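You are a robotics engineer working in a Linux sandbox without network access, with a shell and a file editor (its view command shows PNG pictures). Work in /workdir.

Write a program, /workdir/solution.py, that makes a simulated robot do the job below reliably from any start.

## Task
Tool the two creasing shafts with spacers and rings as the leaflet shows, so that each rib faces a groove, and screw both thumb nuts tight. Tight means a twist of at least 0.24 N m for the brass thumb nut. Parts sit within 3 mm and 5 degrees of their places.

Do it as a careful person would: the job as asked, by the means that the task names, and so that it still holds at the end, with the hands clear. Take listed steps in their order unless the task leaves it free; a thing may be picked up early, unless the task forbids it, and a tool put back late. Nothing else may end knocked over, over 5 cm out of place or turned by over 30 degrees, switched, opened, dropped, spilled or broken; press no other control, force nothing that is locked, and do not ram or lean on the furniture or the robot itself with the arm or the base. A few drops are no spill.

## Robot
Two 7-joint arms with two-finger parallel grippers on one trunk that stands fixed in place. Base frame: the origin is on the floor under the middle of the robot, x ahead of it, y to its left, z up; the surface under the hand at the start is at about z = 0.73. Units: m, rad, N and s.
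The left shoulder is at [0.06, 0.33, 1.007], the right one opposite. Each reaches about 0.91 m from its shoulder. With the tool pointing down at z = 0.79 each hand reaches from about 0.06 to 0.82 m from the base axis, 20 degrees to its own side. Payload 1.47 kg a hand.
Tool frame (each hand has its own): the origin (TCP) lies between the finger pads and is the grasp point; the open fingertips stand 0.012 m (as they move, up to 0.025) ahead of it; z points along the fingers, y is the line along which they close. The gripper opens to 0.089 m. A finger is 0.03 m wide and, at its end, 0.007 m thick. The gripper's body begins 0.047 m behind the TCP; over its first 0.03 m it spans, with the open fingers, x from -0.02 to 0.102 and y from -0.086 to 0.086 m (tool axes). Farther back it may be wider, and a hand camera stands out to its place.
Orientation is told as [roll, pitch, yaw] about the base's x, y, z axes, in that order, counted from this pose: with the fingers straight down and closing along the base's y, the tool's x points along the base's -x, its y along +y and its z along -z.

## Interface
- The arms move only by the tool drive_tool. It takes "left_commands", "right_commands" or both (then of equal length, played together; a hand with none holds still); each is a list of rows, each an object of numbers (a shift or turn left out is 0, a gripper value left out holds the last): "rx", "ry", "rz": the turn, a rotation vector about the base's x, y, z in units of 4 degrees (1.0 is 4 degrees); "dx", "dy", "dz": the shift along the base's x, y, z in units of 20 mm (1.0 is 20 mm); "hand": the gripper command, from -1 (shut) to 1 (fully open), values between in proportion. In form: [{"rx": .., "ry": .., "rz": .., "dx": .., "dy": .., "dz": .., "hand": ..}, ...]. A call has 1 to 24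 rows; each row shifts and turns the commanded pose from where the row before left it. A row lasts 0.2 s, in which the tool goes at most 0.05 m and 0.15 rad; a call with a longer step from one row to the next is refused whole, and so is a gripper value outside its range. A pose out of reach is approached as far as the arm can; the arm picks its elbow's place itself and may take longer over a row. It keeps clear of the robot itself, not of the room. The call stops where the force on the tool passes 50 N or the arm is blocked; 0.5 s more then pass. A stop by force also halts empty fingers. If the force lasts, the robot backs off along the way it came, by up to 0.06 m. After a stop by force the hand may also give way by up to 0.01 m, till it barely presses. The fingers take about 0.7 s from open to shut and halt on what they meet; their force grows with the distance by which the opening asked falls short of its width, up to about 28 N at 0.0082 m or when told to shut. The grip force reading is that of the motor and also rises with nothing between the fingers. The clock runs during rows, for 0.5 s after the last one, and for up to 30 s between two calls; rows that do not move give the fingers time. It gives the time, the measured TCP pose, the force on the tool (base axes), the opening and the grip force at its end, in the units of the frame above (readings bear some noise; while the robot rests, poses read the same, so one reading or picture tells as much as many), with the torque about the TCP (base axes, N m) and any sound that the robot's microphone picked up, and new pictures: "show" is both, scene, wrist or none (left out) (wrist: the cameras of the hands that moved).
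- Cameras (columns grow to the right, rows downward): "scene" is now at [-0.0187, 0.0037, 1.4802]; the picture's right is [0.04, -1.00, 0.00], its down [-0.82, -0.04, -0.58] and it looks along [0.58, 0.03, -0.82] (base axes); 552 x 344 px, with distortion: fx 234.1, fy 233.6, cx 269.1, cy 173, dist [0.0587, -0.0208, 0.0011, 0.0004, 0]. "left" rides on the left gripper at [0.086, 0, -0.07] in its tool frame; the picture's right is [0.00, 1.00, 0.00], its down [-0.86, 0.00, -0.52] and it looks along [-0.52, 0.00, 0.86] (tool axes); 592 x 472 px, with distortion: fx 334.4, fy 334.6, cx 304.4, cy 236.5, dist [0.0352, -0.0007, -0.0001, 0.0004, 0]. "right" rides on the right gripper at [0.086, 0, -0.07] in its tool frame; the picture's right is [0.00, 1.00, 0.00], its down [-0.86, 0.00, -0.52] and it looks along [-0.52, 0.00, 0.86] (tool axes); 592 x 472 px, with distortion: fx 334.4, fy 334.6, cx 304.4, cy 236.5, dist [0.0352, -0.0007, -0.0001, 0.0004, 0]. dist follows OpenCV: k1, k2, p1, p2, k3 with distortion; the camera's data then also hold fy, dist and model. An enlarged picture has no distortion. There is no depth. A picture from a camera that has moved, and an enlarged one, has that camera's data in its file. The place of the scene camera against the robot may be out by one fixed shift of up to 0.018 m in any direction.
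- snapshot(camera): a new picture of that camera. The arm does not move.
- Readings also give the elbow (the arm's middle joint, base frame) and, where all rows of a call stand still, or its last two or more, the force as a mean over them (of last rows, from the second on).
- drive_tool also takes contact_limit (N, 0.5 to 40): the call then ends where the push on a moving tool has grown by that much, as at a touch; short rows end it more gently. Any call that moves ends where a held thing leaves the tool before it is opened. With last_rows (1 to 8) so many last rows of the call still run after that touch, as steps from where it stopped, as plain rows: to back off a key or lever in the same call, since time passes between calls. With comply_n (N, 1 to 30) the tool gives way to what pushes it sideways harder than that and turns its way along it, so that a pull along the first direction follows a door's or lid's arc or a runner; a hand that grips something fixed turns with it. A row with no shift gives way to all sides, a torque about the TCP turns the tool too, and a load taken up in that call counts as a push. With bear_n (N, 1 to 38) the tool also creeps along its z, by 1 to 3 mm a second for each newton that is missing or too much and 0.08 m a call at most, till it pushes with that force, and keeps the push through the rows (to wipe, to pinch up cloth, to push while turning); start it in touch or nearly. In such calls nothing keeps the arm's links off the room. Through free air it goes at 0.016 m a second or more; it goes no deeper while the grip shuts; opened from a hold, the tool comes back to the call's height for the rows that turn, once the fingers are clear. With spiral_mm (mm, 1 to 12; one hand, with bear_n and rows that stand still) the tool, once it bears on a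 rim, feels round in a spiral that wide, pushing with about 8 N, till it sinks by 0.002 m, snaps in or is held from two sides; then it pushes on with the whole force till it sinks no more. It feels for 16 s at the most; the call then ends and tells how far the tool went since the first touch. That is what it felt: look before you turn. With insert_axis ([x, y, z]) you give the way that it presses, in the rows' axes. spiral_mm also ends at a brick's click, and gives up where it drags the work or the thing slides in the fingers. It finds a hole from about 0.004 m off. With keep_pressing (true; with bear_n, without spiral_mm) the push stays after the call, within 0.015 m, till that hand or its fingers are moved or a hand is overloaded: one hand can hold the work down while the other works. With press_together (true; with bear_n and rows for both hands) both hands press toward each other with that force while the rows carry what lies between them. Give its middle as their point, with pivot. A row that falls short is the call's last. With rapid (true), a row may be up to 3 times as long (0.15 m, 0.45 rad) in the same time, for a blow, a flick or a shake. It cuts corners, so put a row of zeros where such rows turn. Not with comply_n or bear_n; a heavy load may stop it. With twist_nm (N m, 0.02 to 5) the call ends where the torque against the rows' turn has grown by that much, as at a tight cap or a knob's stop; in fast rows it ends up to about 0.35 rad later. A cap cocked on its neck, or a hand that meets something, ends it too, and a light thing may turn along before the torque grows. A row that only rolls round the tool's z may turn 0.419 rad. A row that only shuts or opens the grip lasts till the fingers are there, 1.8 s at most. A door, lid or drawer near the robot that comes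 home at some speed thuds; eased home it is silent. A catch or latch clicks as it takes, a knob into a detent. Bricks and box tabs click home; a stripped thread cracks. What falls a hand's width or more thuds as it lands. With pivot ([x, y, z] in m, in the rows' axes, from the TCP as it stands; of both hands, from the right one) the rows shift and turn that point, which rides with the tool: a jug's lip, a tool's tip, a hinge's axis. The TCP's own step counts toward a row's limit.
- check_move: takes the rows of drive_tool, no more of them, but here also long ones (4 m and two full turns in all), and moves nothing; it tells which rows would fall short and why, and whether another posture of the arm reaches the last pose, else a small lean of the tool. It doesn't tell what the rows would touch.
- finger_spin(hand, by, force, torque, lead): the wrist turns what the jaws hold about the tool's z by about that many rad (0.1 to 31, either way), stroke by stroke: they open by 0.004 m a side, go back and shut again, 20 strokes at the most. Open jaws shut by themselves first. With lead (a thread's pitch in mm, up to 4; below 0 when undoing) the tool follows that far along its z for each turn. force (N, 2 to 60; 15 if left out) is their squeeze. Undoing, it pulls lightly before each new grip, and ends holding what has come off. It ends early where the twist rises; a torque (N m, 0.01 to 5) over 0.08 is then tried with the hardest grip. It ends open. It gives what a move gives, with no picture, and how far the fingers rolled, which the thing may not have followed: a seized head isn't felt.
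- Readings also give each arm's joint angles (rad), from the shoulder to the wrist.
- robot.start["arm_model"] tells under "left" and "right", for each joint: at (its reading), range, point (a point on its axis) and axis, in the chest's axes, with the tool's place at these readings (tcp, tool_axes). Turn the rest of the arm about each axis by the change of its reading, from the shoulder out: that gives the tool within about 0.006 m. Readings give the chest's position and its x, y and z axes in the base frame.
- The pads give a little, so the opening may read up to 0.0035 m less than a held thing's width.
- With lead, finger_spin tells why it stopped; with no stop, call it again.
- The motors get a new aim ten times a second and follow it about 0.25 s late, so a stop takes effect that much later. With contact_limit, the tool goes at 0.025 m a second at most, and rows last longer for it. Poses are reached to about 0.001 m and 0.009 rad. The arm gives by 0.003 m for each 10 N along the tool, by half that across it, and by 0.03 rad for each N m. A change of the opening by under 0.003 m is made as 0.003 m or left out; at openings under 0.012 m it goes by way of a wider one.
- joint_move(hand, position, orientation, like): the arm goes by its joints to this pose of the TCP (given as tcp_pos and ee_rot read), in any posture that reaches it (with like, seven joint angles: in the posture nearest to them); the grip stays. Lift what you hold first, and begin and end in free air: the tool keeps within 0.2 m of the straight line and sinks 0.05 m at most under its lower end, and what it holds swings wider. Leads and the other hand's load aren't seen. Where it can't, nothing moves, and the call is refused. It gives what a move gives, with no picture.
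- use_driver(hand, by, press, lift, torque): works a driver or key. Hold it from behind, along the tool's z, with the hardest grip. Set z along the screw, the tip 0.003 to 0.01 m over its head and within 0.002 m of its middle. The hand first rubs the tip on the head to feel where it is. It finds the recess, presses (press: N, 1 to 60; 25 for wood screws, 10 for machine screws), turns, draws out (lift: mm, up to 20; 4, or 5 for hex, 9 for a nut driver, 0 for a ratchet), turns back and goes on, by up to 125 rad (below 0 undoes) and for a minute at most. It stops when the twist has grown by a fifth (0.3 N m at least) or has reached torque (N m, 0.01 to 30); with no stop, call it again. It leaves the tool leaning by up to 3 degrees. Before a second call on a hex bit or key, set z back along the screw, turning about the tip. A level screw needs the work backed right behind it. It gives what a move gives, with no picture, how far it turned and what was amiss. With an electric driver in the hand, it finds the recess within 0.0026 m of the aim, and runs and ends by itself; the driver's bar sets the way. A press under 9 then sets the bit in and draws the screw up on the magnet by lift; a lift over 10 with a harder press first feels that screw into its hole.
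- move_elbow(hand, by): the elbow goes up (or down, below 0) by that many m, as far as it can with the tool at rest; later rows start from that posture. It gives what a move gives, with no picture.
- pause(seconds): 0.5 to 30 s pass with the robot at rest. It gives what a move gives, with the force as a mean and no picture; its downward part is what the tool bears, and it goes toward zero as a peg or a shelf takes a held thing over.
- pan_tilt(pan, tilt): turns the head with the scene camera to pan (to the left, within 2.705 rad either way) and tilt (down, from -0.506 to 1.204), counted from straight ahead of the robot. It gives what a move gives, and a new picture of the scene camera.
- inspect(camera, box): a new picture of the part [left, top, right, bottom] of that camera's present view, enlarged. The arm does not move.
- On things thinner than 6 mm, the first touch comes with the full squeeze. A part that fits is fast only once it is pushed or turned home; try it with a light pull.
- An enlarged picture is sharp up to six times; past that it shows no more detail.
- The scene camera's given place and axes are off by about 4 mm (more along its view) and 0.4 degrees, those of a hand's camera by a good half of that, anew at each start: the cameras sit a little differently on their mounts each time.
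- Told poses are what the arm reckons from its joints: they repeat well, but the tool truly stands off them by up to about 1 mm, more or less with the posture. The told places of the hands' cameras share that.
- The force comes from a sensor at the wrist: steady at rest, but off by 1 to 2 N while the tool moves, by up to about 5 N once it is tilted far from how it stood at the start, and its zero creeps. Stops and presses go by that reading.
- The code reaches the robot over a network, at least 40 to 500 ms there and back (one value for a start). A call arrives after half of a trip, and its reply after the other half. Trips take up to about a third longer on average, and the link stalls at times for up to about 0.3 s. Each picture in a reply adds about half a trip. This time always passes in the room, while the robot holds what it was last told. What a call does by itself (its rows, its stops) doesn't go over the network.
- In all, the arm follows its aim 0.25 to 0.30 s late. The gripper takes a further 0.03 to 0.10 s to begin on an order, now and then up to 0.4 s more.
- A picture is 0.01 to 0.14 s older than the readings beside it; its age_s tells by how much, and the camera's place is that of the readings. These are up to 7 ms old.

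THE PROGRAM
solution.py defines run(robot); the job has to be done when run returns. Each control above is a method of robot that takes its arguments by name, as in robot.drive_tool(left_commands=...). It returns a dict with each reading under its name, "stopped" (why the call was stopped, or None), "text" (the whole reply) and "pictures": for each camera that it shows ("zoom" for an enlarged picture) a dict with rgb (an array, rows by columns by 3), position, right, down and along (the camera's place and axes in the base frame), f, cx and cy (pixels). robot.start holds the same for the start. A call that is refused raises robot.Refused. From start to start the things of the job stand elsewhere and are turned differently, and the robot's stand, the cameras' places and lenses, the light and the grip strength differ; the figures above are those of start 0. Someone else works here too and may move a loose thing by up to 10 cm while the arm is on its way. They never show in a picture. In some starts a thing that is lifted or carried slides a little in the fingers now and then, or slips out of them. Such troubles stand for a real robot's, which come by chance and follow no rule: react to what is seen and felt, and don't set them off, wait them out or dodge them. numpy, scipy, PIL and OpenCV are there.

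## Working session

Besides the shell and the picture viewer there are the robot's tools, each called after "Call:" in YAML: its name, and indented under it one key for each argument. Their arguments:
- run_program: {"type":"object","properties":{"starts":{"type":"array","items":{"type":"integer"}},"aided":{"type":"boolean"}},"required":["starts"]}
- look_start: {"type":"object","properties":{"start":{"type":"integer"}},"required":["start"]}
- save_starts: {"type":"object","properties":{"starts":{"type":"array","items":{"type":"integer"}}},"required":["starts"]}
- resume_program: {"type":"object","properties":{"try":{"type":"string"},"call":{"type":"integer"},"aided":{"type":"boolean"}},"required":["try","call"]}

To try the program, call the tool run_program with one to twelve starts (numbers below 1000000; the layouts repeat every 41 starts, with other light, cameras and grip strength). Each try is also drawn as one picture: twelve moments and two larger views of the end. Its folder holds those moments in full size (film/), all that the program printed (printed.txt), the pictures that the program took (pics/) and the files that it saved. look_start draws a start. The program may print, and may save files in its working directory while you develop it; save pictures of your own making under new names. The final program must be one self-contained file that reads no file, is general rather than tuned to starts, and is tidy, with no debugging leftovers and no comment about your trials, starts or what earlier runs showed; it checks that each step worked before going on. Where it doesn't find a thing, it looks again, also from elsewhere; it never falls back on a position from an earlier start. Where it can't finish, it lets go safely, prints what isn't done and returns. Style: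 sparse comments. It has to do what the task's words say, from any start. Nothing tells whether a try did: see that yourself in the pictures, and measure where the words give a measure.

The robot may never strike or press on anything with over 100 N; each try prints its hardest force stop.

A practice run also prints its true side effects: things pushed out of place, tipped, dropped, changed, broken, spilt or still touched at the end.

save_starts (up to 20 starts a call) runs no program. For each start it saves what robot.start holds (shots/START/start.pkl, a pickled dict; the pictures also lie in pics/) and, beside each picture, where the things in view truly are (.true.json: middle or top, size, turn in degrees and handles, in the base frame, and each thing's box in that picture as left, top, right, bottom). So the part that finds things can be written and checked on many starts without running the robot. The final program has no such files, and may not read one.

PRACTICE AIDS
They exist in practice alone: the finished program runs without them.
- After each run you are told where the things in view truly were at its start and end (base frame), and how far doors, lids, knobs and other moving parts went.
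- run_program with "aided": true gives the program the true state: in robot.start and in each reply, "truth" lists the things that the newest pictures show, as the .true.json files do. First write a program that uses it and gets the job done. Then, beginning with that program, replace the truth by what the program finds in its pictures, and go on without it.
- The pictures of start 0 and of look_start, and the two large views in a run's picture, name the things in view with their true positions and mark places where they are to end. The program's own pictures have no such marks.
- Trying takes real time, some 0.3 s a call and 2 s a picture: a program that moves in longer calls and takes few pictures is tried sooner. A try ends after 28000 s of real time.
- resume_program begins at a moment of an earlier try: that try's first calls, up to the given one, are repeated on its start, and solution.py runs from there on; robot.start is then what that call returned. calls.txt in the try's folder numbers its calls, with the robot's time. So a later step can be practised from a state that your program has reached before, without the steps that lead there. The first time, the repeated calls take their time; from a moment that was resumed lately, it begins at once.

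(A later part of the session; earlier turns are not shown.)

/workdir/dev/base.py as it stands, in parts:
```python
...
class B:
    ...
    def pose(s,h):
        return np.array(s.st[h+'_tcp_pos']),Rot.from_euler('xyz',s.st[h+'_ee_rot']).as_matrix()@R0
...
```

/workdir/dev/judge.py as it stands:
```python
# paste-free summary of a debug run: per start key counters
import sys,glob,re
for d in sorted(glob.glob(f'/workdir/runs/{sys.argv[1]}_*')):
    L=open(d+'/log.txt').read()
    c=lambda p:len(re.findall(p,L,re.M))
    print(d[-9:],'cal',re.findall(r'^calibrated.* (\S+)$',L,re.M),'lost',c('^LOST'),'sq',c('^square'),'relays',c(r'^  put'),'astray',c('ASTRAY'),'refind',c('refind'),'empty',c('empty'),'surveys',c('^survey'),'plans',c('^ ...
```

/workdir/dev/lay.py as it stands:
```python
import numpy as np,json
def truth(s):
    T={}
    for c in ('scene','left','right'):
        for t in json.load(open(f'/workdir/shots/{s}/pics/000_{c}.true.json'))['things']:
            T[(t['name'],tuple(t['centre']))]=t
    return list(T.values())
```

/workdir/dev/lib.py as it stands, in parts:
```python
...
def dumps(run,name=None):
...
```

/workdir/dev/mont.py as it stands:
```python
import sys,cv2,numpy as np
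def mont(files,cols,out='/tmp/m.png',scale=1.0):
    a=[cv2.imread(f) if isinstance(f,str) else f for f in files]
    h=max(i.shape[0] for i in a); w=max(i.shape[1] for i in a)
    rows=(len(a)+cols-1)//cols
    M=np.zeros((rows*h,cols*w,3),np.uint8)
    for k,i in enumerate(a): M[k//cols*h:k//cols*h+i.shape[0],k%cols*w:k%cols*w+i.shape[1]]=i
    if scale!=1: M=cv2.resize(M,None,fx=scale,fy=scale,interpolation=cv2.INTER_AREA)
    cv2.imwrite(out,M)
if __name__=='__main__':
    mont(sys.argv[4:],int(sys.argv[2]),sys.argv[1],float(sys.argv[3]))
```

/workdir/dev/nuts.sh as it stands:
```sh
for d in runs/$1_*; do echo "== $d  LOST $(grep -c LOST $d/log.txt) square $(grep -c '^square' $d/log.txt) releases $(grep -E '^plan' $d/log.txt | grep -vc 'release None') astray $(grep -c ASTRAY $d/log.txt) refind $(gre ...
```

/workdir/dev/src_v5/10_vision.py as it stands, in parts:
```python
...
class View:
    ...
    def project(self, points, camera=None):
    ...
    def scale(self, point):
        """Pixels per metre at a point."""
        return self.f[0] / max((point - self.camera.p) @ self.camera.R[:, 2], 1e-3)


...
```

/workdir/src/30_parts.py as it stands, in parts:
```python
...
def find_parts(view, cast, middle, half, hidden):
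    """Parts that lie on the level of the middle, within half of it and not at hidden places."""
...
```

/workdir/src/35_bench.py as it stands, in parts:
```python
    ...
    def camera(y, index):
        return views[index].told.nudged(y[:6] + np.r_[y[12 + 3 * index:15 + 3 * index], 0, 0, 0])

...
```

Call:
run_program:
  starts: [183,224,166,167,170,171,181,192,168,173]

```text
start 183: the program ran to its end; ended at 1357 s after 728 calls; force stops 0; side effects: none; picture: runs/037_start183/film.png
truly, at the start (base frame, m): creasing shaft stand middle [0.594, 0.051, 0.813], turned -90.0 degrees; red spacer middle [0.563, 0.46, 0.74], turned -161.0 degrees; rib ring middle [0.433, 0.273, 0.743], turned 4.0 degrees; green spacer middle [0.7, 0.365, 0.751], turned -109.0 degrees; rib ring middle [0.706, 0.194, 0.743], turned -150.0 degrees; blue spacer middle [0.635, 0.454, 0.745], turned -80.0 degrees; rib ring middle [0.434, 0.394, 0.743], turned -71.0 degrees; red spacer middle [0.518, 0.312, 0.742], turned -152.0 degrees; red spacer middle [0.461, -0.057, 0.742], turned 173.0 degrees; groove ring middle [0.72, -0.219, 0.743], turned 155.0 degrees; green spacer middle [0.448, -0.209, 0.751], turned -179.0 degrees; groove ring middle [0.424, 0.008, 0.743], turned -137.0 degrees; blue spacer middle [0.692, -0.306, 0.746], turned -158.0 degrees; groove ring middle [0.604, -0.194, 0.743], turned 118.0 degrees; red spacer middle [0.694, 0.055, 0.742], turned -17.0 degrees; brass thumb nut middle [0.5, 0.456, 0.742], turned -73.0 degrees
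truly, at the end (base frame, m): creasing shaft stand middle [0.594, 0.051, 0.813], turned -90.0 degrees; red spacer middle [0.595, -0.011, 0.866], turned 14.0 degrees; rib ring middle [0.594, 0.113, 0.775], turned -89.0 degrees; green spacer middle [0.594, 0.113, 0.797], turned -110.0 degrees; rib ring middle [0.594, 0.113, 0.853], turned -89.0 degrees; blue spacer middle [0.594, -0.011, 0.836], turned 72.0 degrees; rib ring middle [0.594, 0.113, 0.819], turned -88.0 degrees; red spacer middle [0.594, -0.011, 0.762], turned -160.0 degrees; red spacer middle [0.594, 0.113, 0.762], turned 177.0 degrees; groove ring middle [0.595, -0.011, 0.853], turned -90.0 degrees; green spacer middle [0.594, -0.011, 0.797], turned 179.0 degrees; groove ring middle [0.594, -0.011, 0.775], turned -90.0 degrees; blue spacer middle [0.594, 0.113, 0.836], turned -158.0 degrees; groove ring middle [0.595, -0.011, 0.819], turned -91.0 degrees; red spacer middle [0.594, 0.113, 0.866], turned -13.0 degrees; brass thumb nut middle [0.594, 0.113, 0.879], turned 79.0 degrees
Both shafts are tooled and both nuts are tight.

start 224: the program ran to its end; ended at 1760 s after 904 calls; force stops 0; side effects: none; picture: runs/037_start224/film.png
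truly, at the start (base frame, m): creasing shaft stand middle [0.594, 0.051, 0.813], turned -90.0 degrees; red spacer middle [0.563, 0.46, 0.74], turned -161.0 degrees; rib ring middle [0.433, 0.273, 0.743], turned 4.0 degrees; green spacer middle [0.7, 0.365, 0.751], turned -109.0 degrees; rib ring middle [0.706, 0.194, 0.743], turned -150.0 degrees; blue spacer middle [0.635, 0.454, 0.745], turned -80.0 degrees; rib ring middle [0.434, 0.394, 0.743], turned -71.0 degrees; red spacer middle [0.518, 0.312, 0.742], turned -152.0 degrees; red spacer middle [0.461, -0.057, 0.742], turned 173.0 degrees; groove ring middle [0.72, -0.219, 0.743], turned 155.0 degrees; green spacer middle [0.448, -0.209, 0.751], turned -179.0 degrees; groove ring middle [0.424, 0.008, 0.743], turned -137.0 degrees; blue spacer middle [0.692, -0.306, 0.746], turned -158.0 degrees; groove ring middle [0.604, -0.194, 0.743], turned 118.0 degrees; red spacer middle [0.694, 0.055, 0.742], turned -17.0 degrees; brass thumb nut middle [0.5, 0.456, 0.742], turned -73.0 degrees
truly, at the end (base frame, m): creasing shaft stand middle [0.594, 0.051, 0.813], turned -90.0 degrees; red spacer middle [0.594, -0.011, 0.866], turned 166.0 degrees; rib ring middle [0.594, 0.113, 0.775], turned -88.0 degrees; green spacer middle [0.594, 0.113, 0.797], turned -106.0 degrees; rib ring middle [0.594, 0.113, 0.853], turned -89.0 degrees; blue spacer middle [0.594, -0.011, 0.836], turned 77.0 degrees; rib ring middle [0.594, 0.113, 0.819], turned -90.0 degrees; red spacer middle [0.594, -0.011, 0.762], turned -159.0 degrees; red spacer middle [0.594, 0.113, 0.762], turned 178.0 degrees; groove ring middle [0.594, -0.011, 0.853], turned -91.0 degrees; green spacer middle [0.594, -0.011, 0.797], turned 180.0 degrees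; groove ring middle [0.594, -0.011, 0.775], turned -89.0 degrees; blue spacer middle [0.594, 0.113, 0.836], turned -158.0 degrees; groove ring middle [0.594, -0.011, 0.819], turned -91.0 degrees; red spacer middle [0.594, 0.113, 0.866], turned -18.0 degrees; brass thumb nut middle [0.594, 0.113, 0.879], turned 31.0 degrees
Both shafts are tooled and both nuts are tight.

start 166: the program ran to its end; ended at 1254 s after 724 calls; force stops 0; side effects: none; picture: runs/037_start166/film.png
truly, at the start (base frame, m): creasing shaft stand middle [0.696, -0.097, 0.813], turned -89.0 degrees; red spacer middle [0.748, 0.152, 0.742], turned -34.0 degrees; rib ring middle [0.495, 0.058, 0.743], turned -138.0 degrees; green spacer middle [0.748, 0.081, 0.751], turned 48.0 degrees; rib ring middle [0.606, 0.136, 0.743], turned -90.0 degrees; blue spacer middle [0.503, 0.173, 0.746], turned -71.0 degrees; rib ring middle [0.699, 0.224, 0.743], turned 81.0 degrees; red spacer middle [0.536, 0.308, 0.74], turned 107.0 degrees; red spacer middle [0.7, -0.363, 0.742], turned -109.0 degrees; groove ring middle [0.748, -0.435, 0.743], turned 54.0 degrees; green spacer middle [0.534, -0.122, 0.751], turned 91.0 degrees; groove ring middle [0.744, -0.264, 0.743], turned 142.0 degrees; blue spacer middle [0.64, -0.457, 0.746], turned 14.0 degrees; groove ring middle [0.568, -0.269, 0.743], turned -95.0 degrees; red spacer middle [0.505, -0.032, 0.742], turned 8.0 degrees; brass thumb nut middle [0.468, 0.257, 0.744], turned -170.0 degrees
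truly, at the end (base frame, m): creasing shaft stand middle [0.696, -0.097, 0.813], turned -89.0 degrees; red spacer middle [0.695, -0.035, 0.866], turned -4.0 degrees; rib ring middle [0.695, -0.036, 0.775], turned -88.0 degrees; green spacer middle [0.697, -0.159, 0.797], turned 43.0 degrees; rib ring middle [0.695, -0.035, 0.819], turned -89.0 degrees; blue spacer middle [0.695, -0.035, 0.836], turned -163.0 degrees; rib ring middle [0.696, -0.035, 0.853], turned -90.0 degrees; red spacer middle [0.696, -0.159, 0.866], turned -109.0 degrees; red spacer middle [0.697, -0.159, 0.762], turned -123.0 degrees; groove ring middle [0.696, -0.16, 0.819], turned -88.0 degrees; green spacer middle [0.695, -0.035, 0.797], turned -16.0 degrees; groove ring middle [0.696, -0.159, 0.853], turned -90.0 degrees; blue spacer middle [0.697, -0.159, 0.836], turned 13.0 degrees; groove ring middle [0.696, -0.159, 0.775], turned -87.0 degrees; brass thumb nut middle [0.695, -0.035, 0.879], turned 179.0 degrees; brass thumb nut middle [0.696, -0.159, 0.879], turned -149.0 degrees
Both shafts are tooled and both nuts are tight.

start 167: the program ran to its end; ended at 1073 s after 628 calls; force stops 0; side effects: none; picture: runs/037_start167/film.png
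truly, at the start (base frame, m): creasing shaft stand middle [0.579, -0.098, 0.813], turned -90.0 degrees; red spacer middle [0.68, 0.237, 0.742], turned -173.0 degrees; rib ring middle [0.524, 0.075, 0.743], turned -176.0 degrees; green spacer middle [0.412, 0.245, 0.751], turned -143.0 degrees; rib ring middle [0.604, 0.08, 0.743], turned 80.0 degrees; blue spacer middle [0.62, 0.311, 0.743], turned -72.0 degrees; rib ring middle [0.707, 0.079, 0.743], turned -50.0 degrees; red spacer middle [0.472, 0.144, 0.742], turned 52.0 degrees; red spacer middle [0.496, -0.038, 0.742], turned -9.0 degrees; groove ring middle [0.444, -0.313, 0.743], turned 39.0 degrees; green spacer middle [0.429, -0.409, 0.751], turned 174.0 degrees; groove ring middle [0.72, -0.077, 0.743], turned 100.0 degrees; blue spacer middle [0.468, -0.465, 0.746], turned -94.0 degrees; groove ring middle [0.53, -0.319, 0.743], turned 30.0 degrees; red spacer middle [0.697, -0.291, 0.742], turned -144.0 degrees; brass thumb nut middle [0.489, 0.289, 0.744], turned -178.0 degrees
truly, at the end (base frame, m): creasing shaft stand middle [0.579, -0.098, 0.813], turned -90.0 degrees; red spacer middle [0.579, -0.036, 0.866], turned -169.0 degrees; rib ring middle [0.579, -0.036, 0.819], turned -87.0 degrees; green spacer middle [0.579, -0.16, 0.797], turned -152.0 degrees; rib ring middle [0.579, -0.036, 0.775], turned -90.0 degrees; rib ring middle [0.579, -0.036, 0.853], turned -89.0 degrees; groove ring middle [0.579, -0.16, 0.819], turned -92.0 degrees; green spacer middle [0.578, -0.036, 0.797], turned -176.0 degrees; groove ring middle [0.579, -0.16, 0.853], turned -90.0 degrees; blue spacer middle [0.579, -0.035, 0.836], turned -93.0 degrees; groove ring middle [0.579, -0.16, 0.775], turned -90.0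 degrees; red spacer middle [0.579, -0.16, 0.866], turned -147.0 degrees; brass thumb nut middle [0.579, -0.036, 0.88], turned -170.0 degrees; brass thumb nut middle [0.579, -0.16, 0.879], turned 37.0 degrees; folded red t-shirt middle [0.581, -0.625, 0.761], turned -89.0 degrees
Both shafts are tooled and both nuts are tight.

start 170: the program ran to its end; ended at 1111 s after 652 calls; force stops 0; side effects: none; picture: runs/037_start170/film.png
truly, at the start (base frame, m): creasing shaft stand middle [0.479, -0.002, 0.813], turned -176.0 degrees; red spacer middle [0.338, 0.31, 0.742], turned -169.0 degrees; rib ring middle [0.399, 0.141, 0.743], turned 118.0 degrees; green spacer middle [0.347, 0.409, 0.749], turned 85.0 degrees; rib ring middle [0.595, 0.328, 0.743], turned 101.0 degrees; blue spacer middle [0.519, 0.17, 0.746], turned -90.0 degrees; rib ring middle [0.613, 0.178, 0.743], turned -55.0 degrees; red spacer middle [0.522, 0.319, 0.742], turned 33.0 degrees; red spacer middle [0.404, -0.096, 0.742], turned 66.0 degrees; groove ring middle [0.433, -0.215, 0.743], turned 101.0 degrees; green spacer middle [0.314, -0.11, 0.751], turned -40.0 degrees; groove ring middle [0.599, -0.178, 0.743], turned -132.0 degrees; blue spacer middle [0.315, -0.37, 0.746], turned -30.0 degrees; groove ring middle [0.545, -0.334, 0.743], turned 75.0 degrees; red spacer middle [0.481, -0.123, 0.742], turned -97.0 degrees; brass thumb nut middle [0.471, 0.225, 0.744], turned 114.0 degrees
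truly, at the end (base frame, m): creasing shaft stand middle [0.479, -0.002, 0.813], turned -176.0 degrees; red spacer middle [0.417, -0.006, 0.866], turned -172.0 degrees; rib ring middle [0.541, 0.002, 0.775], turned -178.0 degrees; green spacer middle [0.417, -0.007, 0.797], turned -108.0 degrees; rib ring middle [0.541, 0.002, 0.819], turned -175.0 degrees; blue spacer middle [0.541, 0.002, 0.836], turned -91.0 degrees; rib ring middle [0.541, 0.002, 0.853], turned -177.0 degrees; red spacer middle [0.541, 0.002, 0.866], turned 34.0 degrees; groove ring middle [0.417, -0.006, 0.775], turned -175.0 degrees; green spacer middle [0.541, 0.002, 0.797], turned -40.0 degrees; groove ring middle [0.417, -0.007, 0.853], turned -177.0 degrees; blue spacer middle [0.417, -0.007, 0.836], turned -24.0 degrees; groove ring middle [0.417, -0.006, 0.819], turned -175.0 degrees; brass thumb nut middle [0.417, -0.006, 0.879], turned 102.0 degrees; brass thumb nut middle [0.541, 0.002, 0.879], turned -6.0 degrees; folded red t-shirt middle [0.481, -0.525, 0.761], turned -89.0 degrees
Both shafts are tooled and both nuts are tight.

start 171: the program ran to its end; ended at 1299 s after 690 calls; force stops 0; side effects: none; picture: runs/037_start171/film.png
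truly, at the start (base frame, m): creasing shaft stand middle [0.642, -0.05, 0.813], turned -90.0 degrees; red spacer middle [0.567, 0.224, 0.742], turned 47.0 degrees; rib ring middle [0.71, 0.295, 0.743], turned 161.0 degrees; green spacer middle [0.548, 0.359, 0.749], turned 99.0 degrees; rib ring middle [0.759, 0.075, 0.743], turned 25.0 degrees; blue spacer middle [0.579, 0.291, 0.746], turned 18.0 degrees; rib ring middle [0.554, 0.132, 0.743], turned -67.0 degrees; red spacer middle [0.5, 0.275, 0.742], turned -165.0 degrees; red spacer middle [0.56, 0.049, 0.742], turned -89.0 degrees; groove ring middle [0.652, -0.254, 0.743], turned -83.0 degrees; green spacer middle [0.734, -0.375, 0.751], turned 151.0 degrees; groove ring middle [0.48, -0.247, 0.743], turned 179.0 degrees; blue spacer middle [0.627, -0.39, 0.746], turned -90.0 degrees; groove ring middle [0.556, -0.069, 0.743], turned 14.0 degrees; red spacer middle [0.6, -0.316, 0.742], turned -101.0 degrees; brass thumb nut middle [0.791, 0.196, 0.744], turned 178.0 degrees
truly, at the end (base frame, m): creasing shaft stand middle [0.642, -0.05, 0.813], turned -90.0 degrees; red spacer middle [0.642, 0.012, 0.866], turned 44.0 degrees; rib ring middle [0.642, 0.012, 0.819], turned -90.0 degrees; green spacer middle [0.642, -0.113, 0.797], turned -97.0 degrees; rib ring middle [0.642, 0.012, 0.853], turned -88.0 degrees; blue spacer middle [0.643, 0.012, 0.836], turned 56.0 degrees; rib ring middle [0.642, 0.011, 0.775], turned -89.0 degrees; red spacer middle [0.642, -0.112, 0.866], turned -99.0 degrees; groove ring middle [0.642, -0.113, 0.819], turned -90.0 degrees; green spacer middle [0.643, 0.012, 0.797], turned 83.0 degrees; groove ring middle [0.641, -0.112, 0.853], turned -91.0 degrees; blue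 spacer middle [0.642, -0.113, 0.836], turned -93.0 degrees; groove ring middle [0.642, -0.112, 0.775], turned -91.0 degrees; brass thumb nut middle [0.642, 0.012, 0.879], turned 139.0 degrees; brass thumb nut middle [0.642, -0.112, 0.879], turned -140.0 degrees
Both shafts are tooled and both nuts are tight.

start 181: the program ran to its end; ended at 1237 s after 689 calls; force stops 0; side effects: none; picture: runs/037_start181/film.png
truly, at the start (base frame, m): creasing shaft stand middle [0.424, -0.113, 0.813], turned 0.0 degrees; red spacer middle [0.248, -0.065, 0.742], turned 0.0 degrees; rib ring middle [0.245, -0.003, 0.743], turned 12.0 degrees; green spacer middle [0.316, 0.212, 0.748], turned -58.0 degrees; rib ring middle [0.315, -0.01, 0.743], turned 76.0 degrees; blue spacer middle [0.465, -0.009, 0.746], turned 18.0 degrees; rib ring middle [0.246, 0.157, 0.743], turned -166.0 degrees; red spacer middle [0.538, 0.08, 0.742], turned 31.0 degrees; red spacer middle [0.494, -0.237, 0.742], turned 127.0 degrees; groove ring middle [0.286, -0.214, 0.743], turned 131.0 degrees; green spacer middle [0.52, -0.424, 0.751], turned 55.0 degrees; blue spacer middle [0.403, -0.56, 0.746], turned -31.0 degrees; groove ring middle [0.479, -0.359, 0.743], turned -93.0 degrees; red spacer middle [0.215, -0.139, 0.742], turned -97.0 degrees; brass thumb nut middle [0.421, 0.11, 0.744], turned 44.0 degrees; creaser leaflet middle [0.661, -0.205, 0.869], turned -91.0 degrees
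truly, at the end (base frame, m): creasing shaft stand middle [0.423, -0.113, 0.813], turned 0.0 degrees; rib ring middle [0.361, -0.113, 0.775], turned 1.0 degrees; green spacer middle [0.485, -0.113, 0.797], turned 71.0 degrees; rib ring middle [0.361, -0.113, 0.819], turned -2.0 degrees; blue spacer middle [0.361, -0.113, 0.836], turned 19.0 degrees; rib ring middle [0.361, -0.113, 0.853], turned 1.0 degrees; red spacer middle [0.361, -0.113, 0.866], turned 125.0 degrees; groove ring middle [0.485, -0.114, 0.819], turned 1.0 degrees; green spacer middle [0.361, -0.112, 0.797], turned 28.0 degrees; groove ring middle [0.485, -0.114, 0.853], turned -1.0 degrees; blue spacer middle [0.485, -0.114, 0.836], turned -33.0 degrees; groove ring middle [0.485, -0.114, 0.775], turned 0.0 degrees; red spacer middle [0.485, -0.114, 0.866], turned -101.0 degrees; brass thumb nut middle [0.485, -0.114, 0.879], turned -6.0 degrees; brass thumb nut middle [0.361, -0.113, 0.879], turned 36.0 degrees; folded red t-shirt middle [0.381, -0.725, 0.761], turned -89.0 degrees
Both shafts are tooled and both nuts are tight.

start 192: the program ran to its end; ended at 1154 s after 659 calls; force stops 0; side effects: none; picture: runs/037_start192/film.png
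truly, at the start (base frame, m): creasing shaft stand middle [0.642, 0.0, 0.813], turned -90.0 degrees; red spacer middle [0.576, 0.154, 0.742], turned -1.0 degrees; rib ring middle [0.744, 0.133, 0.743], turned 46.0 degrees; green spacer middle [0.655, 0.408, 0.749], turned 159.0 degrees; rib ring middle [0.697, 0.277, 0.743], turned 67.0 degrees; blue spacer middle [0.514, 0.166, 0.746], turned -82.0 degrees; rib ring middle [0.746, 0.362, 0.743], turned -96.0 degrees; red spacer middle [0.473, 0.314, 0.742], turned 72.0 degrees; red spacer middle [0.47, -0.164, 0.742], turned -136.0 degrees; groove ring middle [0.627, -0.267, 0.743], turned -85.0 degrees; green spacer middle [0.499, -0.056, 0.751], turned -69.0 degrees; groove ring middle [0.535, -0.202, 0.743], turned -84.0 degrees; blue spacer middle [0.673, -0.375, 0.746], turned -118.0 degrees; groove ring middle [0.502, -0.324, 0.743], turned -20.0 degrees; red spacer middle [0.738, -0.124, 0.742], turned 156.0 degrees; brass thumb nut middle [0.545, 0.371, 0.744], turned -41.0 degrees
truly, at the end (base frame, m): creasing shaft stand middle [0.642, 0.0, 0.813], turned -90.0 degrees; red spacer middle [0.642, -0.062, 0.866], turned 43.0 degrees; rib ring middle [0.642, 0.062, 0.853], turned -89.0 degrees; green spacer middle [0.642, -0.062, 0.797], turned 20.0 degrees; rib ring middle [0.642, 0.062, 0.775], turned -88.0 degrees; blue spacer middle [0.642, 0.062, 0.836], turned -78.0 degrees; rib ring middle [0.642, 0.061, 0.819], turned -88.0 degrees; red spacer middle [0.642, 0.062, 0.866], turned 71.0 degrees; red spacer middle [0.642, 0.062, 0.762], turned -130.0 degrees; groove ring middle [0.642, -0.063, 0.819], turned -88.0 degrees; green spacer middle [0.642, 0.061, 0.797], turned -75.0 degrees;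 groove ring middle [0.642, -0.062, 0.775], turned -90.0 degrees; blue spacer middle [0.642, -0.062, 0.836], turned -114.0 degrees; groove ring middle [0.642, -0.063, 0.853], turned -89.0 degrees; red spacer middle [0.643, -0.062, 0.762], turned 164.0 degrees; brass thumb nut middle [0.642, 0.062, 0.879], turned -59.0 degrees
Both shafts are tooled and both nuts are tight.

start 168: the program ran to its end; ended at 1219 s after 642 calls; force stops 0; side effects: none; picture: runs/037_start168/film.png
truly, at the start (base frame, m): creasing shaft stand middle [0.597, -0.013, 0.813], turned 91.0 degrees; red spacer middle [0.783, 0.214, 0.742], turned -169.0 degrees; rib ring middle [0.53, 0.181, 0.743], turned 10.0 degrees; green spacer middle [0.462, 0.329, 0.751], turned 17.0 degrees; rib ring middle [0.456, 0.234, 0.743], turned -161.0 degrees; blue spacer middle [0.701, 0.104, 0.746], turned -144.0 degrees; rib ring middle [0.629, 0.206, 0.743], turned 113.0 degrees; red spacer middle [0.43, 0.1, 0.742], turned 124.0 degrees; red spacer middle [0.514, 0.048, 0.742], turned -108.0 degrees; groove ring middle [0.759, -0.297, 0.743], turned 13.0 degrees; green spacer middle [0.601, -0.339, 0.751], turned -171.0 degrees; groove ring middle [0.444, -0.198, 0.743], turned -17.0 degrees; blue spacer middle [0.615, -0.398, 0.746], turned -172.0 degrees; groove ring middle [0.7, -0.189, 0.743], turned -63.0 degrees; red spacer middle [0.718, -0.07, 0.742], turned -157.0 degrees; brass thumb nut middle [0.694, 0.35, 0.744], turned 162.0 degrees
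truly, at the end (base frame, m): creasing shaft stand middle [0.596, -0.013, 0.813], turned 91.0 degrees; red spacer middle [0.595, 0.049, 0.866], turned 178.0 degrees; rib ring middle [0.597, -0.075, 0.853], turned 92.0 degrees; green spacer middle [0.595, 0.049, 0.797], turned 19.0 degrees; rib ring middle [0.597, -0.075, 0.775], turned 91.0 degrees; blue spacer middle [0.598, -0.075, 0.836], turned -146.0 degrees; rib ring middle [0.598, -0.075, 0.819], turned 91.0 degrees; groove ring middle [0.596, 0.049, 0.853], turned 90.0 degrees; green spacer middle [0.598, -0.075, 0.797], turned -173.0 degrees; groove ring middle [0.595, 0.049, 0.819], turned 90.0 degrees; blue spacer middle [0.596, 0.049, 0.836], turned -172.0 degrees; groove ring middle [0.596, 0.049, 0.775], turned 95.0 degrees; red spacer middle [0.597, -0.075, 0.866], turned -148.0 degrees; brass thumb nut middle [0.595, 0.049, 0.879], turned 138.0 degrees; brass thumb nut middle [0.597, -0.075, 0.879], turned 172.0 degrees; folded red t-shirt middle [0.581, -0.575, 0.761], turned -89.0 degrees
Both shafts are tooled and both nuts are tight.

start 173: the program ran to its end; ended at 1343 s after 700 calls; force stops 0; side effects: none; picture: runs/037_start173/film.png
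truly, at the start (base frame, m): creasing shaft stand middle [0.586, -0.054, 0.813], turned -90.0 degrees; red spacer middle [0.494, 0.137, 0.742], turned -74.0 degrees; rib ring middle [0.475, 0.289, 0.743], turned -153.0 degrees; green spacer middle [0.704, 0.272, 0.751], turned 21.0 degrees; rib ring middle [0.484, 0.22, 0.743], turned -180.0 degrees; blue spacer middle [0.655, 0.338, 0.746], turned 107.0 degrees; rib ring middle [0.599, 0.268, 0.743], turned 172.0 degrees; red spacer middle [0.415, 0.193, 0.742], turned 19.0 degrees; red spacer middle [0.43, -0.06, 0.742], turned 11.0 degrees; groove ring middle [0.741, -0.325, 0.743], turned 100.0 degrees; green spacer middle [0.485, 0.021, 0.751], turned 150.0 degrees; groove ring middle [0.413, -0.239, 0.743], turned 174.0 degrees; blue spacer middle [0.63, -0.402, 0.746], turned -128.0 degrees; groove ring middle [0.437, -0.135, 0.743], turned 49.0 degrees; red spacer middle [0.712, -0.17, 0.742], turned 104.0 degrees; brass thumb nut middle [0.546, 0.336, 0.744], turned -142.0 degrees
truly, at the end (base frame, m): creasing shaft stand middle [0.586, -0.055, 0.813], turned -90.0 degrees; rib ring middle [0.586, 0.007, 0.853], turned -88.0 degrees; green spacer middle [0.586, -0.117, 0.797], turned 26.0 degrees; rib ring middle [0.585, 0.007, 0.775], turned -88.0 degrees; blue spacer middle [0.587, -0.117, 0.836], turned -24.0 degrees; rib ring middle [0.586, 0.007, 0.819], turned -89.0 degrees; red spacer middle [0.586, 0.007, 0.866], turned 11.0 degrees; groove ring middle [0.587, -0.117, 0.853], turned -91.0 degrees; green spacer middle [0.586, 0.007, 0.797], turned 142.0 degrees; groove ring middle [0.587, -0.117, 0.775], turned -90.0 degrees; blue spacer middle [0.586, 0.007, 0.836], turned -128.0 degrees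; groove ring middle [0.587, -0.117, 0.819], turned -91.0 degrees; red spacer middle [0.586, -0.117, 0.866], turned 132.0 degrees; brass thumb nut middle [0.586, -0.117, 0.88], turned -136.0 degrees; brass thumb nut middle [0.586, 0.007, 0.88], turned 12.0 degrees; folded red t-shirt middle [0.581, -0.575, 0.761], turned -89.0 degrees
Both shafts are tooled and both nuts are tight.
```

```bash
cd /workdir; python3 dev/judge.py 037; grep -E "ring|square|squeezed|calibrated|^stand" runs/037_start168/log.txt | grep -v "^plan\|seen\|survey" | cut -c1-200; bash dev/nuts.sh 037 | cut -c1-200 | grep -v "turned 0.0[0-9]* 0.0"
```

```text
_start166 cal ['0.88', '0.88'] lost 1 sq 2 relays 1 astray 0 refind 0 empty 0 surveys 1 plans 37 sights 17 stops50 0 seatlow []
_start167 cal ['0.88', '0.91'] lost 1 sq 0 relays 1 astray 0 refind 0 empty 0 surveys 1 plans 36 sights 16 stops50 0 seatlow []
_start168 cal ['0.9', '0.88'] lost 0 sq 0 relays 0 astray 0 refind 0 empty 0 surveys 1 plans 33 sights 17 stops50 0 seatlow []
_start170 cal ['0.94', '0.89'] lost 0 sq 0 relays 1 astray 0 refind 0 empty 0 surveys 1 plans 36 sights 17 stops50 0 seatlow []
_start171 cal ['0.9', '0.9'] lost 1 sq 2 relays 1 astray 0 refind 0 empty 0 surveys 1 plans 38 sights 16 stops50 0 seatlow []
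_start173 cal ['0.92', '0.87'] lost 3 sq 2 relays 1 astray 0 refind 0 empty 0 surveys 2 plans 41 sights 16 stops50 0 seatlow []
_start181 cal ['0.86', '0.87'] lost 0 sq 2 relays 1 astray 0 refind 0 empty 0 surveys 2 plans 34 sights 16 stops50 0 seatlow []
_start183 cal ['0.83', '0.87'] lost 0 sq 2 relays 3 astray 0 refind 0 empty 0 surveys 2 plans 38 sights 16 stops50 0 seatlow []
_start192 cal ['0.93', '0.9'] lost 0 sq 1 relays 1 astray 0 refind 0 empty 0 surveys 1 plans 34 sights 16 stops50 0 seatlow []
_start224 cal ['0.89', '0.9'] lost 0 sq 2 relays 3 astray 0 refind 0 empty 0 surveys 18 plans 59 sights 17 stops50 0 seatlow []
stand [ 0.5962 -0.0104  0.7718] 91.0 0.86 leaflet [ 0.805 -0.045  0.735]
calibrated right [-0.6  1.4 -0.9 -6.7  1.   0.9] [ 0.5963 -0.0129  0.755 ] 91.03 0.9
checkpoint state_02_75.txt groove ring groove
  seated groove ring 0.78 0.78 [-1.1  1.9 -2.2] 3.3 202.6
checkpoint state_03_105.txt rib ring rib
  seated rib ring 0.88 0.88 [-1.  -0.1 -0.2] 0.6 248.2
calibrated left [-1.6  0.9  0.5 -5.4 -2.6 -0.9] [ 0.5966 -0.0131  0.7563] 90.72 0.88
checkpoint state_06_187.txt groove ring groove
  seated groove ring 0.96 0.96 [-2.2 -0.2 -2. ] 0.1 401.0
checkpoint state_07_211.txt rib ring rib
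  seated rib ring 0.97 0.97 [-0.1  0.1 -0.4] 1.7 440.6
checkpoint state_10_281.txt groove ring groove
  seated groove ring 0.95 0.95 [ 0.2  0.3 -0.3] 1.0 567.0
checkpoint state_11_304.txt rib ring rib
  seated rib ring 0.99 0.99 [-0.  -0.3  0.1] 1.6 604.3
== runs/037_start166  LOST 1 square 2 releases 3 astray 0 refind 0 empty 0 surveys 1
0.22 0.37 | w=0.0347   turned 37.97 0.0 0.37 [ 0.4 -0.4  0.4] 955.5
0.11 0.289 0.489 | w=0.0347   turned 37.74 0.0 0.489 [-0.1 -0.7 -0.3] 1206.5
== runs/037_start167  LOST 1 square 0 releases 2 astray 0 refind 0 empty 0 surveys 1
0.19 0.5 | w=0.0347   turned 37.92 0.0 0.5 [-0.2 -0.4 -0.3] 829.7
0.19 0.33 0.44 | w=0.0347   turned 37.6 0.0 0.44 [ 0.3 -0.5  0. ] 1028.0
== runs/037_start168  LOST 0 square 0 releases 0 astray 0 refind 0 empty 0 surveys 1
0.1 0.04 0.03 0.03 0.03 0.02 0.02 0.03 0.04 0.04 0.04 0.01 0.04 0.05 0.05 0.06 0.03 0.1 0.32 0.41 | w=0.0348   turned 38.13 0.0 0.41 [ 0.1  0.  -0.2] 918.4
0.22 0.18 0.02 -0.01 0.03 0.02 0.02 0.02 -0.0 0.03 0.02 0.03 0.04 0.01 0.04 0.06 0.07 0.09 0.16 0.22 0.31 0.44 | w=0.0348   turned 38.11 0.0 0.44 [ 0.2  0.2 -0.2] 1169.7
== runs/037_start170  LOST 0 square 0 releases 2 astray 0 refind 0 empty 0 surveys 1
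0.19 0.43 | w=0.0348   turned 37.95 0.0 0.43 [-0.2 -0.4  0. ] 853.6
0.16 0.23 0.14 0.05 0.04 0.03 0.06 0.05 0.07 0.03 0.08 0.08 0.11 0.12 0.03 0.14 0.08 0.15 0.1 0.19 0.12 0.18 0.34 0.4 | w=0.0348   turned 38.61 0.0 0.4 [0.1 0.2 0.3] 1071.2
== runs/037_start171  LOST 1 square 2 releases 3 astray 0 refind 0 empty 0 surveys 1
0.21 0.43 | w=0.0347   turned 37.68 0.0 0.43 [0.3 0.  0.5] 1014.4
0.08 -0.02 -0.02 -0.01 -0.02 0.02 -0.01 0.01 0.02 0.04 0.03 -0.029 0.051 -0.01 0.06 0.01 0.071 0.1 0.331 0.47 | w=0.0347   turned 38.13 0.0 0.47 [-0.4 -0.3  0.1] 1247.5
== runs/037_start173  LOST 3 square 2 releases 2 astray 0 refind 0 empty 0 surveys 2
0.21 0.36 | w=0.0347   turned 37.61 0.0 0.36 [ 0.3 -0.4 -0.1] 1019.4
0.22 0.43 | w=0.0347   turned 37.57 0.0 0.43 [-0.5 -0.8  0.4] 1299.6
== runs/037_start181  LOST 0 square 2 releases 2 astray 0 refind 0 empty 0 surveys 2
0.2 0.28 0.26 0.15 0.07 0.031 0.06 0.04 0.07 0.07 0.07 0.1 0.11 0.1 0.1 0.07 0.09 0.16 0.16 0.16 0.18 0.19 0.22 0.12 0.35 0.38 | w=0.0347   turned 38.63 0.0 0.38 [ 0.4 -0.1  0. ] 995.2
0.17 0.28 0.28 0.36 | w=0.0347   turned 38.03 0.0 0.36 [ 0.1 -0.1 -0.2] 1200.2
== runs/037_start183  LOST 0 square 2 releases 6 astray 0 refind 0 empty 0 surveys 2
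0.29 0.289 0.29 0.169 0.019 0.009 0.01 0.0 0.029 0.029 0.05 0.01 0.04 0.049 0.06 0.05 0.049 0.1 0.03 0.13 0.199 0.18 0.46 | w=0.0347   turned 38.25 0.0 0.46 [ 0.4 -0.3  0.4] 1050.5
0.18 0.45 | w=0.0347   turned 37.66 0.0 0.45 [-1.5  0.   1.3] 1311.5
== runs/037_start192  LOST 0 square 1 releases 2 astray 0 refind 0 empty 0 surveys 1
0.19 0.369 | w=0.0347   turned 38.0 0.0 0.369 [ 1.2  0.1 -0.2] 886.0
0.09 0.03 0.01 0.039 0.04 0.03 0.041 0.04 0.04 0.04 0.04 0.03 0.029 0.039 0.05 0.05 0.07 0.109 0.38 | w=0.0347   turned 37.97 0.0 0.38 [-0.3 -0.2  0.1] 1093.7
== runs/037_start224  LOST 0 square 2 releases 9 astray 0 refind 0 empty 0 surveys 18
0.17 0.38 | w=0.0348   turned 37.95 0.0 0.38 [-0.4 -0.9  1.3] 1431.6
0.119 0.04 0.041 0.03 0.001 0.03 0.02 0.03 0.02 0.02 0.02 0.03 0.05 0.04 0.03 0.06 0.08 0.08 0.36 | w=0.0348   turned 38.0 0.0 0.36 [-0.5  0.   0.1] 1715.8
```

```bash
cd /workdir; grep -E "^plan|close|LOST|put|survey|empty|seen|thread" runs/037_start224/log.txt | sed -n '30,200p' | cut -c1-190 | awk '/^  thread/{print "  thread"; next} {print}' | tail -110
```

```text
plan blue spacer groove left [0.635 0.455 0.745] tilt 0.0 w 0.035 az 1.54 -2.06 spot [0.44315255 0.09243432 0.73694718] release 0.22 cost 3.6
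  close [ 0.3 -1.1  1.1] 0.98 0.36 0.0
  put -0.0 [ 0.6 -0.4 -0.2]
  seen [('blu', 0.4441, 0.0947, 0.7352, 0.93, 0.01, '')]
plan blue spacer groove left [0.444 0.095 0.745] tilt 0.0 w 0.035 az 4.32 4.32 spot None release None cost 0.0
  seen [('blu', 0.4439, 0.095, 0.7353, 0.94, 0.0, '')]
plan blue spacer groove left [0.444 0.095 0.745] tilt 0.0 w 0.035 az 4.32 4.32 spot None release None cost 0.0
  close [ 0.1 -0.4  1. ] 0.99 0.0 0.0
  thread
plan groove ring groove right [ 0.719 -0.22   0.743] tilt 0.0 w 0.048 az 4.64 0.42 spot None release None cost 0.8
  seen []
survey [('thu', 0.43, -0.312, 0.99), ('red', 0.693, 0.055, 0.98), ('rib', 0.706, 0.194, 0.95), ('red', 0.564, 0.46, 0.93), ('gro', 0.717, -0.22, 0.87), ('thu', 0.499, 0.453, 0.56)]
plan groove ring groove right [ 0.717 -0.22   0.743] tilt 0.0 w 0.048 az 4.64 0.42 spot None release None cost 0.8
  seen [('rib', 0.7203, -0.2191, 0.7378, 0.59, 0.01, '')]
survey [('red', 0.693, 0.055, 0.97), ('thu', 0.43, -0.312, 0.97), ('rib', 0.706, 0.194, 0.95), ('red', 0.564, 0.46, 0.93), ('gro', 0.717, -0.22, 0.89), ('thu', 0.499, 0.453, 0.55)]
plan groove ring groove right [ 0.717 -0.22   0.743] tilt 0.0 w 0.048 az 4.64 0.42 spot None release None cost 0.8
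  seen [('rib', 0.7205, -0.2188, 0.7374, 0.68, 0.01, '')]
survey [('red', 0.693, 0.055, 0.98), ('rib', 0.706, 0.194, 0.95), ('thu', 0.43, -0.312, 0.94), ('red', 0.564, 0.46, 0.93), ('gro', 0.717, -0.22, 0.89), ('gro', 0.537, 0.144, 0.57, 0.92), ('t
plan groove ring groove right [ 0.717 -0.22   0.743] tilt 0.0 w 0.048 az 4.64 0.42 spot None release None cost 0.8
  seen [('rib', 0.7224, -0.2176, 0.734, 0.7, 0.15, '')]
plan groove ring groove right [0.537 0.144 0.759] tilt -0.25 w 0.048 az 3.15 -0.83 spot [ 0.44315255 -0.02756568  0.73694718] release -0.25 cost 32.2
  seen []
survey [('red', 0.693, 0.055, 0.97), ('thu', 0.43, -0.312, 0.96), ('rib', 0.706, 0.194, 0.95), ('red', 0.564, 0.46, 0.93), ('gro', 0.717, -0.22, 0.84), ('thu', 0.496, 0.452, 0.46)]
plan groove ring groove right [ 0.717 -0.22   0.743] tilt 0.0 w 0.048 az 4.64 0.42 spot None release None cost 0.8
  seen [('rib', 0.7223, -0.2174, 0.7339, 0.73, 0.15, '')]
survey [('red', 0.693, 0.055, 0.97), ('rib', 0.706, 0.194, 0.96), ('red', 0.564, 0.46, 0.94), ('thu', 0.43, -0.312, 0.94), ('gro', 0.717, -0.22, 0.88), ('thu', 0.499, 0.453, 0.55)]
plan groove ring groove right [ 0.717 -0.22   0.742] tilt 0.0 w 0.048 az 4.64 0.42 spot None release None cost 1.0
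  seen [('rib', 0.7223, -0.2178, 0.7338, 0.74, 0.15, '')]
survey [('thu', 0.43, -0.312, 0.98), ('red', 0.693, 0.055, 0.97), ('rib', 0.706, 0.194, 0.96), ('red', 0.564, 0.46, 0.94), ('gro', 0.717, -0.22, 0.9), ('thu', 0.497, 0.454, 0.48)]
plan groove ring groove right [ 0.717 -0.22   0.743] tilt 0.0 w 0.048 az 4.64 0.42 spot None release None cost 1.0
  seen [('rib', 0.7223, -0.2175, 0.7338, 0.78, 0.15, '')]
survey [('red', 0.693, 0.055, 0.97), ('thu', 0.43, -0.312, 0.97), ('rib', 0.706, 0.194, 0.96), ('red', 0.564, 0.46, 0.93), ('gro', 0.717, -0.22, 0.89), ('thu', 0.499, 0.453, 0.52)]
plan groove ring groove right [ 0.717 -0.22   0.743] tilt 0.0 w 0.048 az 4.64 0.42 spot None release None cost 0.8
  seen [('rib', 0.7224, -0.2176, 0.7336, 0.77, 0.15, '')]
survey [('red', 0.693, 0.055, 0.98), ('thu', 0.43, -0.312, 0.97), ('rib', 0.706, 0.194, 0.95), ('red', 0.564, 0.46, 0.94), ('gro', 0.717, -0.22, 0.86), ('thu', 0.496, 0.452, 0.46)]
plan groove ring groove right [ 0.717 -0.22   0.743] tilt 0.0 w 0.048 az 4.64 0.42 spot None release None cost 0.8
  seen [('rib', 0.7225, -0.2177, 0.7339, 0.52, 0.15, '')]
survey [('red', 0.693, 0.055, 0.98), ('thu', 0.43, -0.312, 0.98), ('rib', 0.706, 0.194, 0.94), ('red', 0.564, 0.46, 0.92), ('gro', 0.717, -0.22, 0.89), ('thu', 0.499, 0.453, 0.51)]
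plan groove ring groove right [ 0.717 -0.22   0.743] tilt 0.0 w 0.048 az 4.64 0.42 spot None release None cost 0.8
  seen [('rib', 0.7202, -0.2191, 0.7376, 0.61, 0.01, '')]
survey [('red', 0.693, 0.055, 0.97), ('rib', 0.706, 0.194, 0.96), ('thu', 0.43, -0.312, 0.96), ('red', 0.564, 0.46, 0.92), ('gro', 0.717, -0.22, 0.84), ('thu', 0.499, 0.453, 0.52)]
plan groove ring groove right [ 0.717 -0.22   0.743] tilt 0.0 w 0.048 az 4.64 0.42 spot None release None cost 1.0
  seen [('rib', 0.7225, -0.2177, 0.7338, 0.78, 0.14, '')]
survey [('red', 0.693, 0.055, 0.97), ('thu', 0.43, -0.312, 0.96), ('rib', 0.706, 0.194, 0.95), ('red', 0.564, 0.46, 0.93), ('gro', 0.717, -0.22, 0.92), ('thu', 0.499, 0.453, 0.52)]
plan groove ring groove right [ 0.717 -0.22   0.743] tilt 0.0 w 0.048 az 4.64 0.42 spot None release None cost 1.0
  seen [('rib', 0.7203, -0.2192, 0.7378, 0.62, 0.01, '')]
survey [('red', 0.693, 0.055, 0.98), ('thu', 0.43, -0.312, 0.98), ('rib', 0.706, 0.194, 0.96), ('red', 0.564, 0.46, 0.92), ('gro', 0.717, -0.22, 0.86), ('thu', 0.499, 0.453, 0.53)]
plan groove ring groove right [ 0.717 -0.22   0.743] tilt 0.0 w 0.048 az 4.64 0.42 spot None release None cost 1.0
  seen [('rib', 0.7204, -0.2191, 0.737, 0.68, 0.01, '')]
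survey [('red', 0.693, 0.055, 0.98), ('thu', 0.43, -0.312, 0.98), ('rib', 0.706, 0.194, 0.96), ('red', 0.564, 0.46, 0.92), ('gro', 0.717, -0.22, 0.86), ('thu', 0.499, 0.453, 0.52)]
plan groove ring groove right [ 0.717 -0.22   0.743] tilt 0.0 w 0.048 az 6.21 1.99 spot None release None cost 0.8
  seen [('gro', 0.7191, -0.2192, 0.745, 0.76, 0.36, '')]
plan groove ring groove right [ 0.722 -0.22   0.752] tilt 0.0 w 0.048 az -0.21 -0.83 spot [ 0.44315255 -0.02756568  0.73694718] release 0.36 cost 3.9
  close [-1.3 -0.2 -7.4] 0.99 0.0 inf
plan groove ring groove right [ 0.72  -0.22   0.744] tilt 0.0 w 0.048 az 3.89 -0.36 spot None release None cost 0.2
  seen [('rib', 0.7208, -0.2192, 0.7368, 0.58, 0.0, '')]
survey [('thu', 0.43, -0.312, 0.98), ('red', 0.693, 0.055, 0.97), ('rib', 0.706, 0.194, 0.95), ('red', 0.564, 0.46, 0.93), ('gro', 0.717, -0.22, 0.87), ('thu', 0.496, 0.452, 0.47)]
plan groove ring groove right [ 0.717 -0.22   0.743] tilt 0.0 w 0.048 az 4.64 0.42 spot None release None cost 1.0
  seen [('rib', 0.7221, -0.2173, 0.7338, 0.63, 0.16, '')]
survey [('thu', 0.43, -0.312, 0.99), ('red', 0.693, 0.055, 0.97), ('rib', 0.706, 0.194, 0.94), ('red', 0.564, 0.46, 0.92), ('gro', 0.717, -0.22, 0.83), ('thu', 0.499, 0.453, 0.57)]
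plan groove ring groove right [ 0.717 -0.22   0.742] tilt 0.0 w 0.048 az 4.64 0.42 spot None release None cost 1.0
  seen [('rib', 0.7196, -0.2188, 0.7362, 0.57, 0.01, '')]
survey [('red', 0.693, 0.055, 0.97), ('thu', 0.43, -0.312, 0.97), ('rib', 0.706, 0.194, 0.94), ('red', 0.564, 0.46, 0.92), ('gro', 0.717, -0.22, 0.9), ('thu', 0.497, 0.452, 0.48)]
plan groove ring groove right [ 0.717 -0.22   0.743] tilt 0.0 w 0.048 az 6.21 1.99 spot None release None cost 0.8
  seen [('gro', 0.7189, -0.2196, 0.7451, 0.78, 0.36, '')]
plan groove ring groove right [ 0.721 -0.22   0.752] tilt 0.0 w 0.048 az -0.21 -0.83 spot [ 0.44315255 -0.02756568  0.73694718] release 0.36 cost 3.9
  close [-1.3  0.1 -7.7] 0.97 0.0 inf
plan groove ring groove right [ 0.72  -0.22   0.744] tilt 0.0 w 0.048 az 6.24 1.99 spot None release None cost 0.0
  close [-0.1  0.   0.1] 0.99 0.0 0.0
  thread
plan rib ring rib left [0.706 0.194 0.743] tilt 0.0 w 0.048 az 2.48 3.56 spot None release None cost 1.7
  seen [('rib', 0.7064, 0.1939, 0.735, 0.92, 0.02, -149)]
plan rib ring rib left [0.707 0.194 0.742] tilt 0.0 w 0.048 az 2.5 3.56 spot None release None cost 0.9
  close [-0.3  0.5  1.7] 0.98 0.01 -0.9
  thread
plan red spacer rib left [0.693 0.055 0.742] tilt 0.0 w 0.035 az 4.71 4.71 spot None release None cost 0.2
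  seen [('red', 0.694, 0.056, 0.7366, 0.98, 0.0, '')]
plan red spacer rib left [0.694 0.056 0.743] tilt 0.0 w 0.035 az 5.3 5.3 spot None release None cost 0.1
  close [ 0.3 -0.4  0.2] 0.97 0.0 -0.0
  thread
plan red spacer groove left [0.564 0.46  0.74 ] tilt 0.12 w 0.035 az 4.69 -2.25 spot [ 0.44315255 -0.02756568  0.73694718] release -0.14 cost 4.2
  seen [('red', 0.5623, 0.4595, 0.7323, 0.97, 0.23, ''), ('thu', 0.4999, 0.4529, 0.7346, 0.75, 0.45, '')]
plan red spacer groove left [0.562 0.461 0.738] tilt 0.12 w 0.035 az 4.69 -2.25 spot [ 0.44315255 -0.02756568  0.73694718] release -0.11 cost 4.5
  close [ 0.6 -0.3  1.8] 1.0 0.24 0.0
  put -2.1 [-0.4 -1.3  1. ]
  seen [('red', 0.4413, -0.0279, 0.7353, 0.97, 0.0, '')]
plan red spacer groove left [ 0.441 -0.028  0.741] tilt 0.0 w 0.035 az 4.12 4.12 spot None release None cost 0.0
  seen [('red', 0.4414, -0.0281, 0.7354, 0.95, 0.0, '')]
plan red spacer groove left [ 0.441 -0.028  0.741] tilt 0.0 w 0.035 az 4.12 4.12 spot None release None cost 0.0
  close [ 0.  -0.7  1.1] 0.99 0.0 0.0
  thread
plan thumb nut groove right [ 0.43  -0.312  0.744] tilt 0.0 w 0.036 az 0.0 0.0 spot None release None cost 0.8
  seen [('thu', 0.4325, -0.3144, 0.7327, 0.91, 0.08, '')]
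plan thumb nut groove right [ 0.432 -0.314  0.741] tilt 0.0 w 0.036 az 0.0 0.0 spot None release None cost 0.0
  close [2.  0.3 4.6] 1.0 0.0 -0.0
  thread
plan thumb nut rib left [0.5   0.456 0.742] tilt 0.0 w 0.036 az 1.65 -2.25 spot [ 0.44315255 -0.02756568  0.73694718] release 0.45 cost 4.7
  seen [('thu', 0.5014, 0.4543, 0.7341, 0.83, 0.3, '')]
plan thumb nut rib left [0.501 0.457 0.742] tilt 0.0 w 0.036 az 1.9 -2.25 spot [ 0.44315255 -0.02756568  0.73694718] release 0.3 cost 3.7
  close [-0.1 -0.9 -0.5] 0.95 0.39 -0.0
  put 1.3 [ 0.6 -0.1 -0.5]
  seen [('thu', 0.4445, -0.025, 0.7317, 0.51, 0.13, '')]
plan thumb nut rib left [ 0.444 -0.026  0.74 ] tilt 0.0 w 0.036 az 4.12 4.12 spot None release None cost 0.0
  seen []
survey [('thu', 0.441, -0.027, 0.85)]
plan thumb nut rib left [ 0.441 -0.027  0.744] tilt 0.0 w 0.036 az 0.59 0.59 spot None release None cost 0.8
  seen [('thu', 0.4416, -0.0283, 0.7325, 0.96, 0.07, '')]
plan thumb nut rib left [ 0.441 -0.029  0.74 ] tilt 0.0 w 0.036 az 0.59 0.59 spot None release None cost 0.0
  close [1.5 0.8 4. ] 1.0 0.0 0.0
  thread
```

```bash
cd /workdir/dev; cat > t21.py <<'E'
from lib import *
import sys
ims=[]; last=None
for n,a in dumps('037_start224','find_parts'):
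    v,cast,middle,half=a[:4]
    if v.camera.p[2]<1.4 and (np.hypot(*(middle[:2]-[0.72,-0.22]))<0.02 or np.hypot(*(middle[:2]-[0.443,-0.027]))<0.02):
        if last is not None and np.linalg.norm(last-v.camera.p)<0.01: continue
        last=v.camera.p
        P=find_parts(v,cast,middle,half,lambda q:False)
        print(v.file[-9:],cast.round(2),[(p.kind.name,round(p.support,2),round(p.merit,2),round(p.pose.lean,2)) for p in P])
        c=v.project(middle+[0,0,0.008]).astype(int); r=int(0.05*v.scale(middle))
        im=np.clip(v.rgb,0,255).astype(np.uint8)[:,:,::-1]
        ims.append(cv2.resize(im[max(c[1]-r,0):c[1]+r,max(c[0]-r,0):c[0]+r],(300,300)))
while len(ims)%5: ims.append(ims[0]*0)
cv2.imwrite('/tmp/a.png',np.vstack([np.hstack(ims[i:i+5]) for i in range(0,len(ims),5)]))
E
python3 t21.py
```

```text
/389_zoom [ 0.02 -0.15] [('rib ring', 0.73, 0.43, 0.15), ('groove ring', 0.82, 0.32, 0.01)]
/527_zoom [ 0.02 -0.15] [('thumb nut', 0.22, 0.06, 0.0), ('rib ring', 0.6, 0.52, 0.0), ('groove ring', 0.82, 0.33, 0.01)]
/534_zoom [ 0.02 -0.15] [('rib ring', 0.65, 0.58, 0.0), ('groove ring', 0.85, 0.38, 0.01)]
/546_zoom [ 0.02 -0.15] [('rib ring', 0.83, 0.63, 0.16), ('groove ring', 0.81, 0.42, 0.01)]
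/566_zoom [ 0.02 -0.15] [('thumb nut', 0.23, 0.06, 0.0), ('rib ring', 0.65, 0.56, 0.0), ('groove ring', 0.83, 0.35, 0.0)]
/661_zoom [ 0.   -0.15] [('red spacer', 0.97, 0.97, 0.0)]
/663_zoom [ 0.   -0.15] [('red spacer', 0.95, 0.95, 0.0)]
/806_zoom [ 0.   -0.15] [('thumb nut', 0.89, 0.51, 0.13)]
/808_zoom [ 0.   -0.15] []
/819_zoom [ 0.   -0.15] [('thumb nut', 0.96, 0.96, 0.07), ('thumb nut', 0.16, 0.15, 0.0), ('groove ring', 0.18, 0.15, 0.0), ('groove ring', 0.25, 0.2, 0.0), ('groove ring', 0.17, 0.12, 0.0), ('groove ring', 0.26, 0.26, 0.0)]
```

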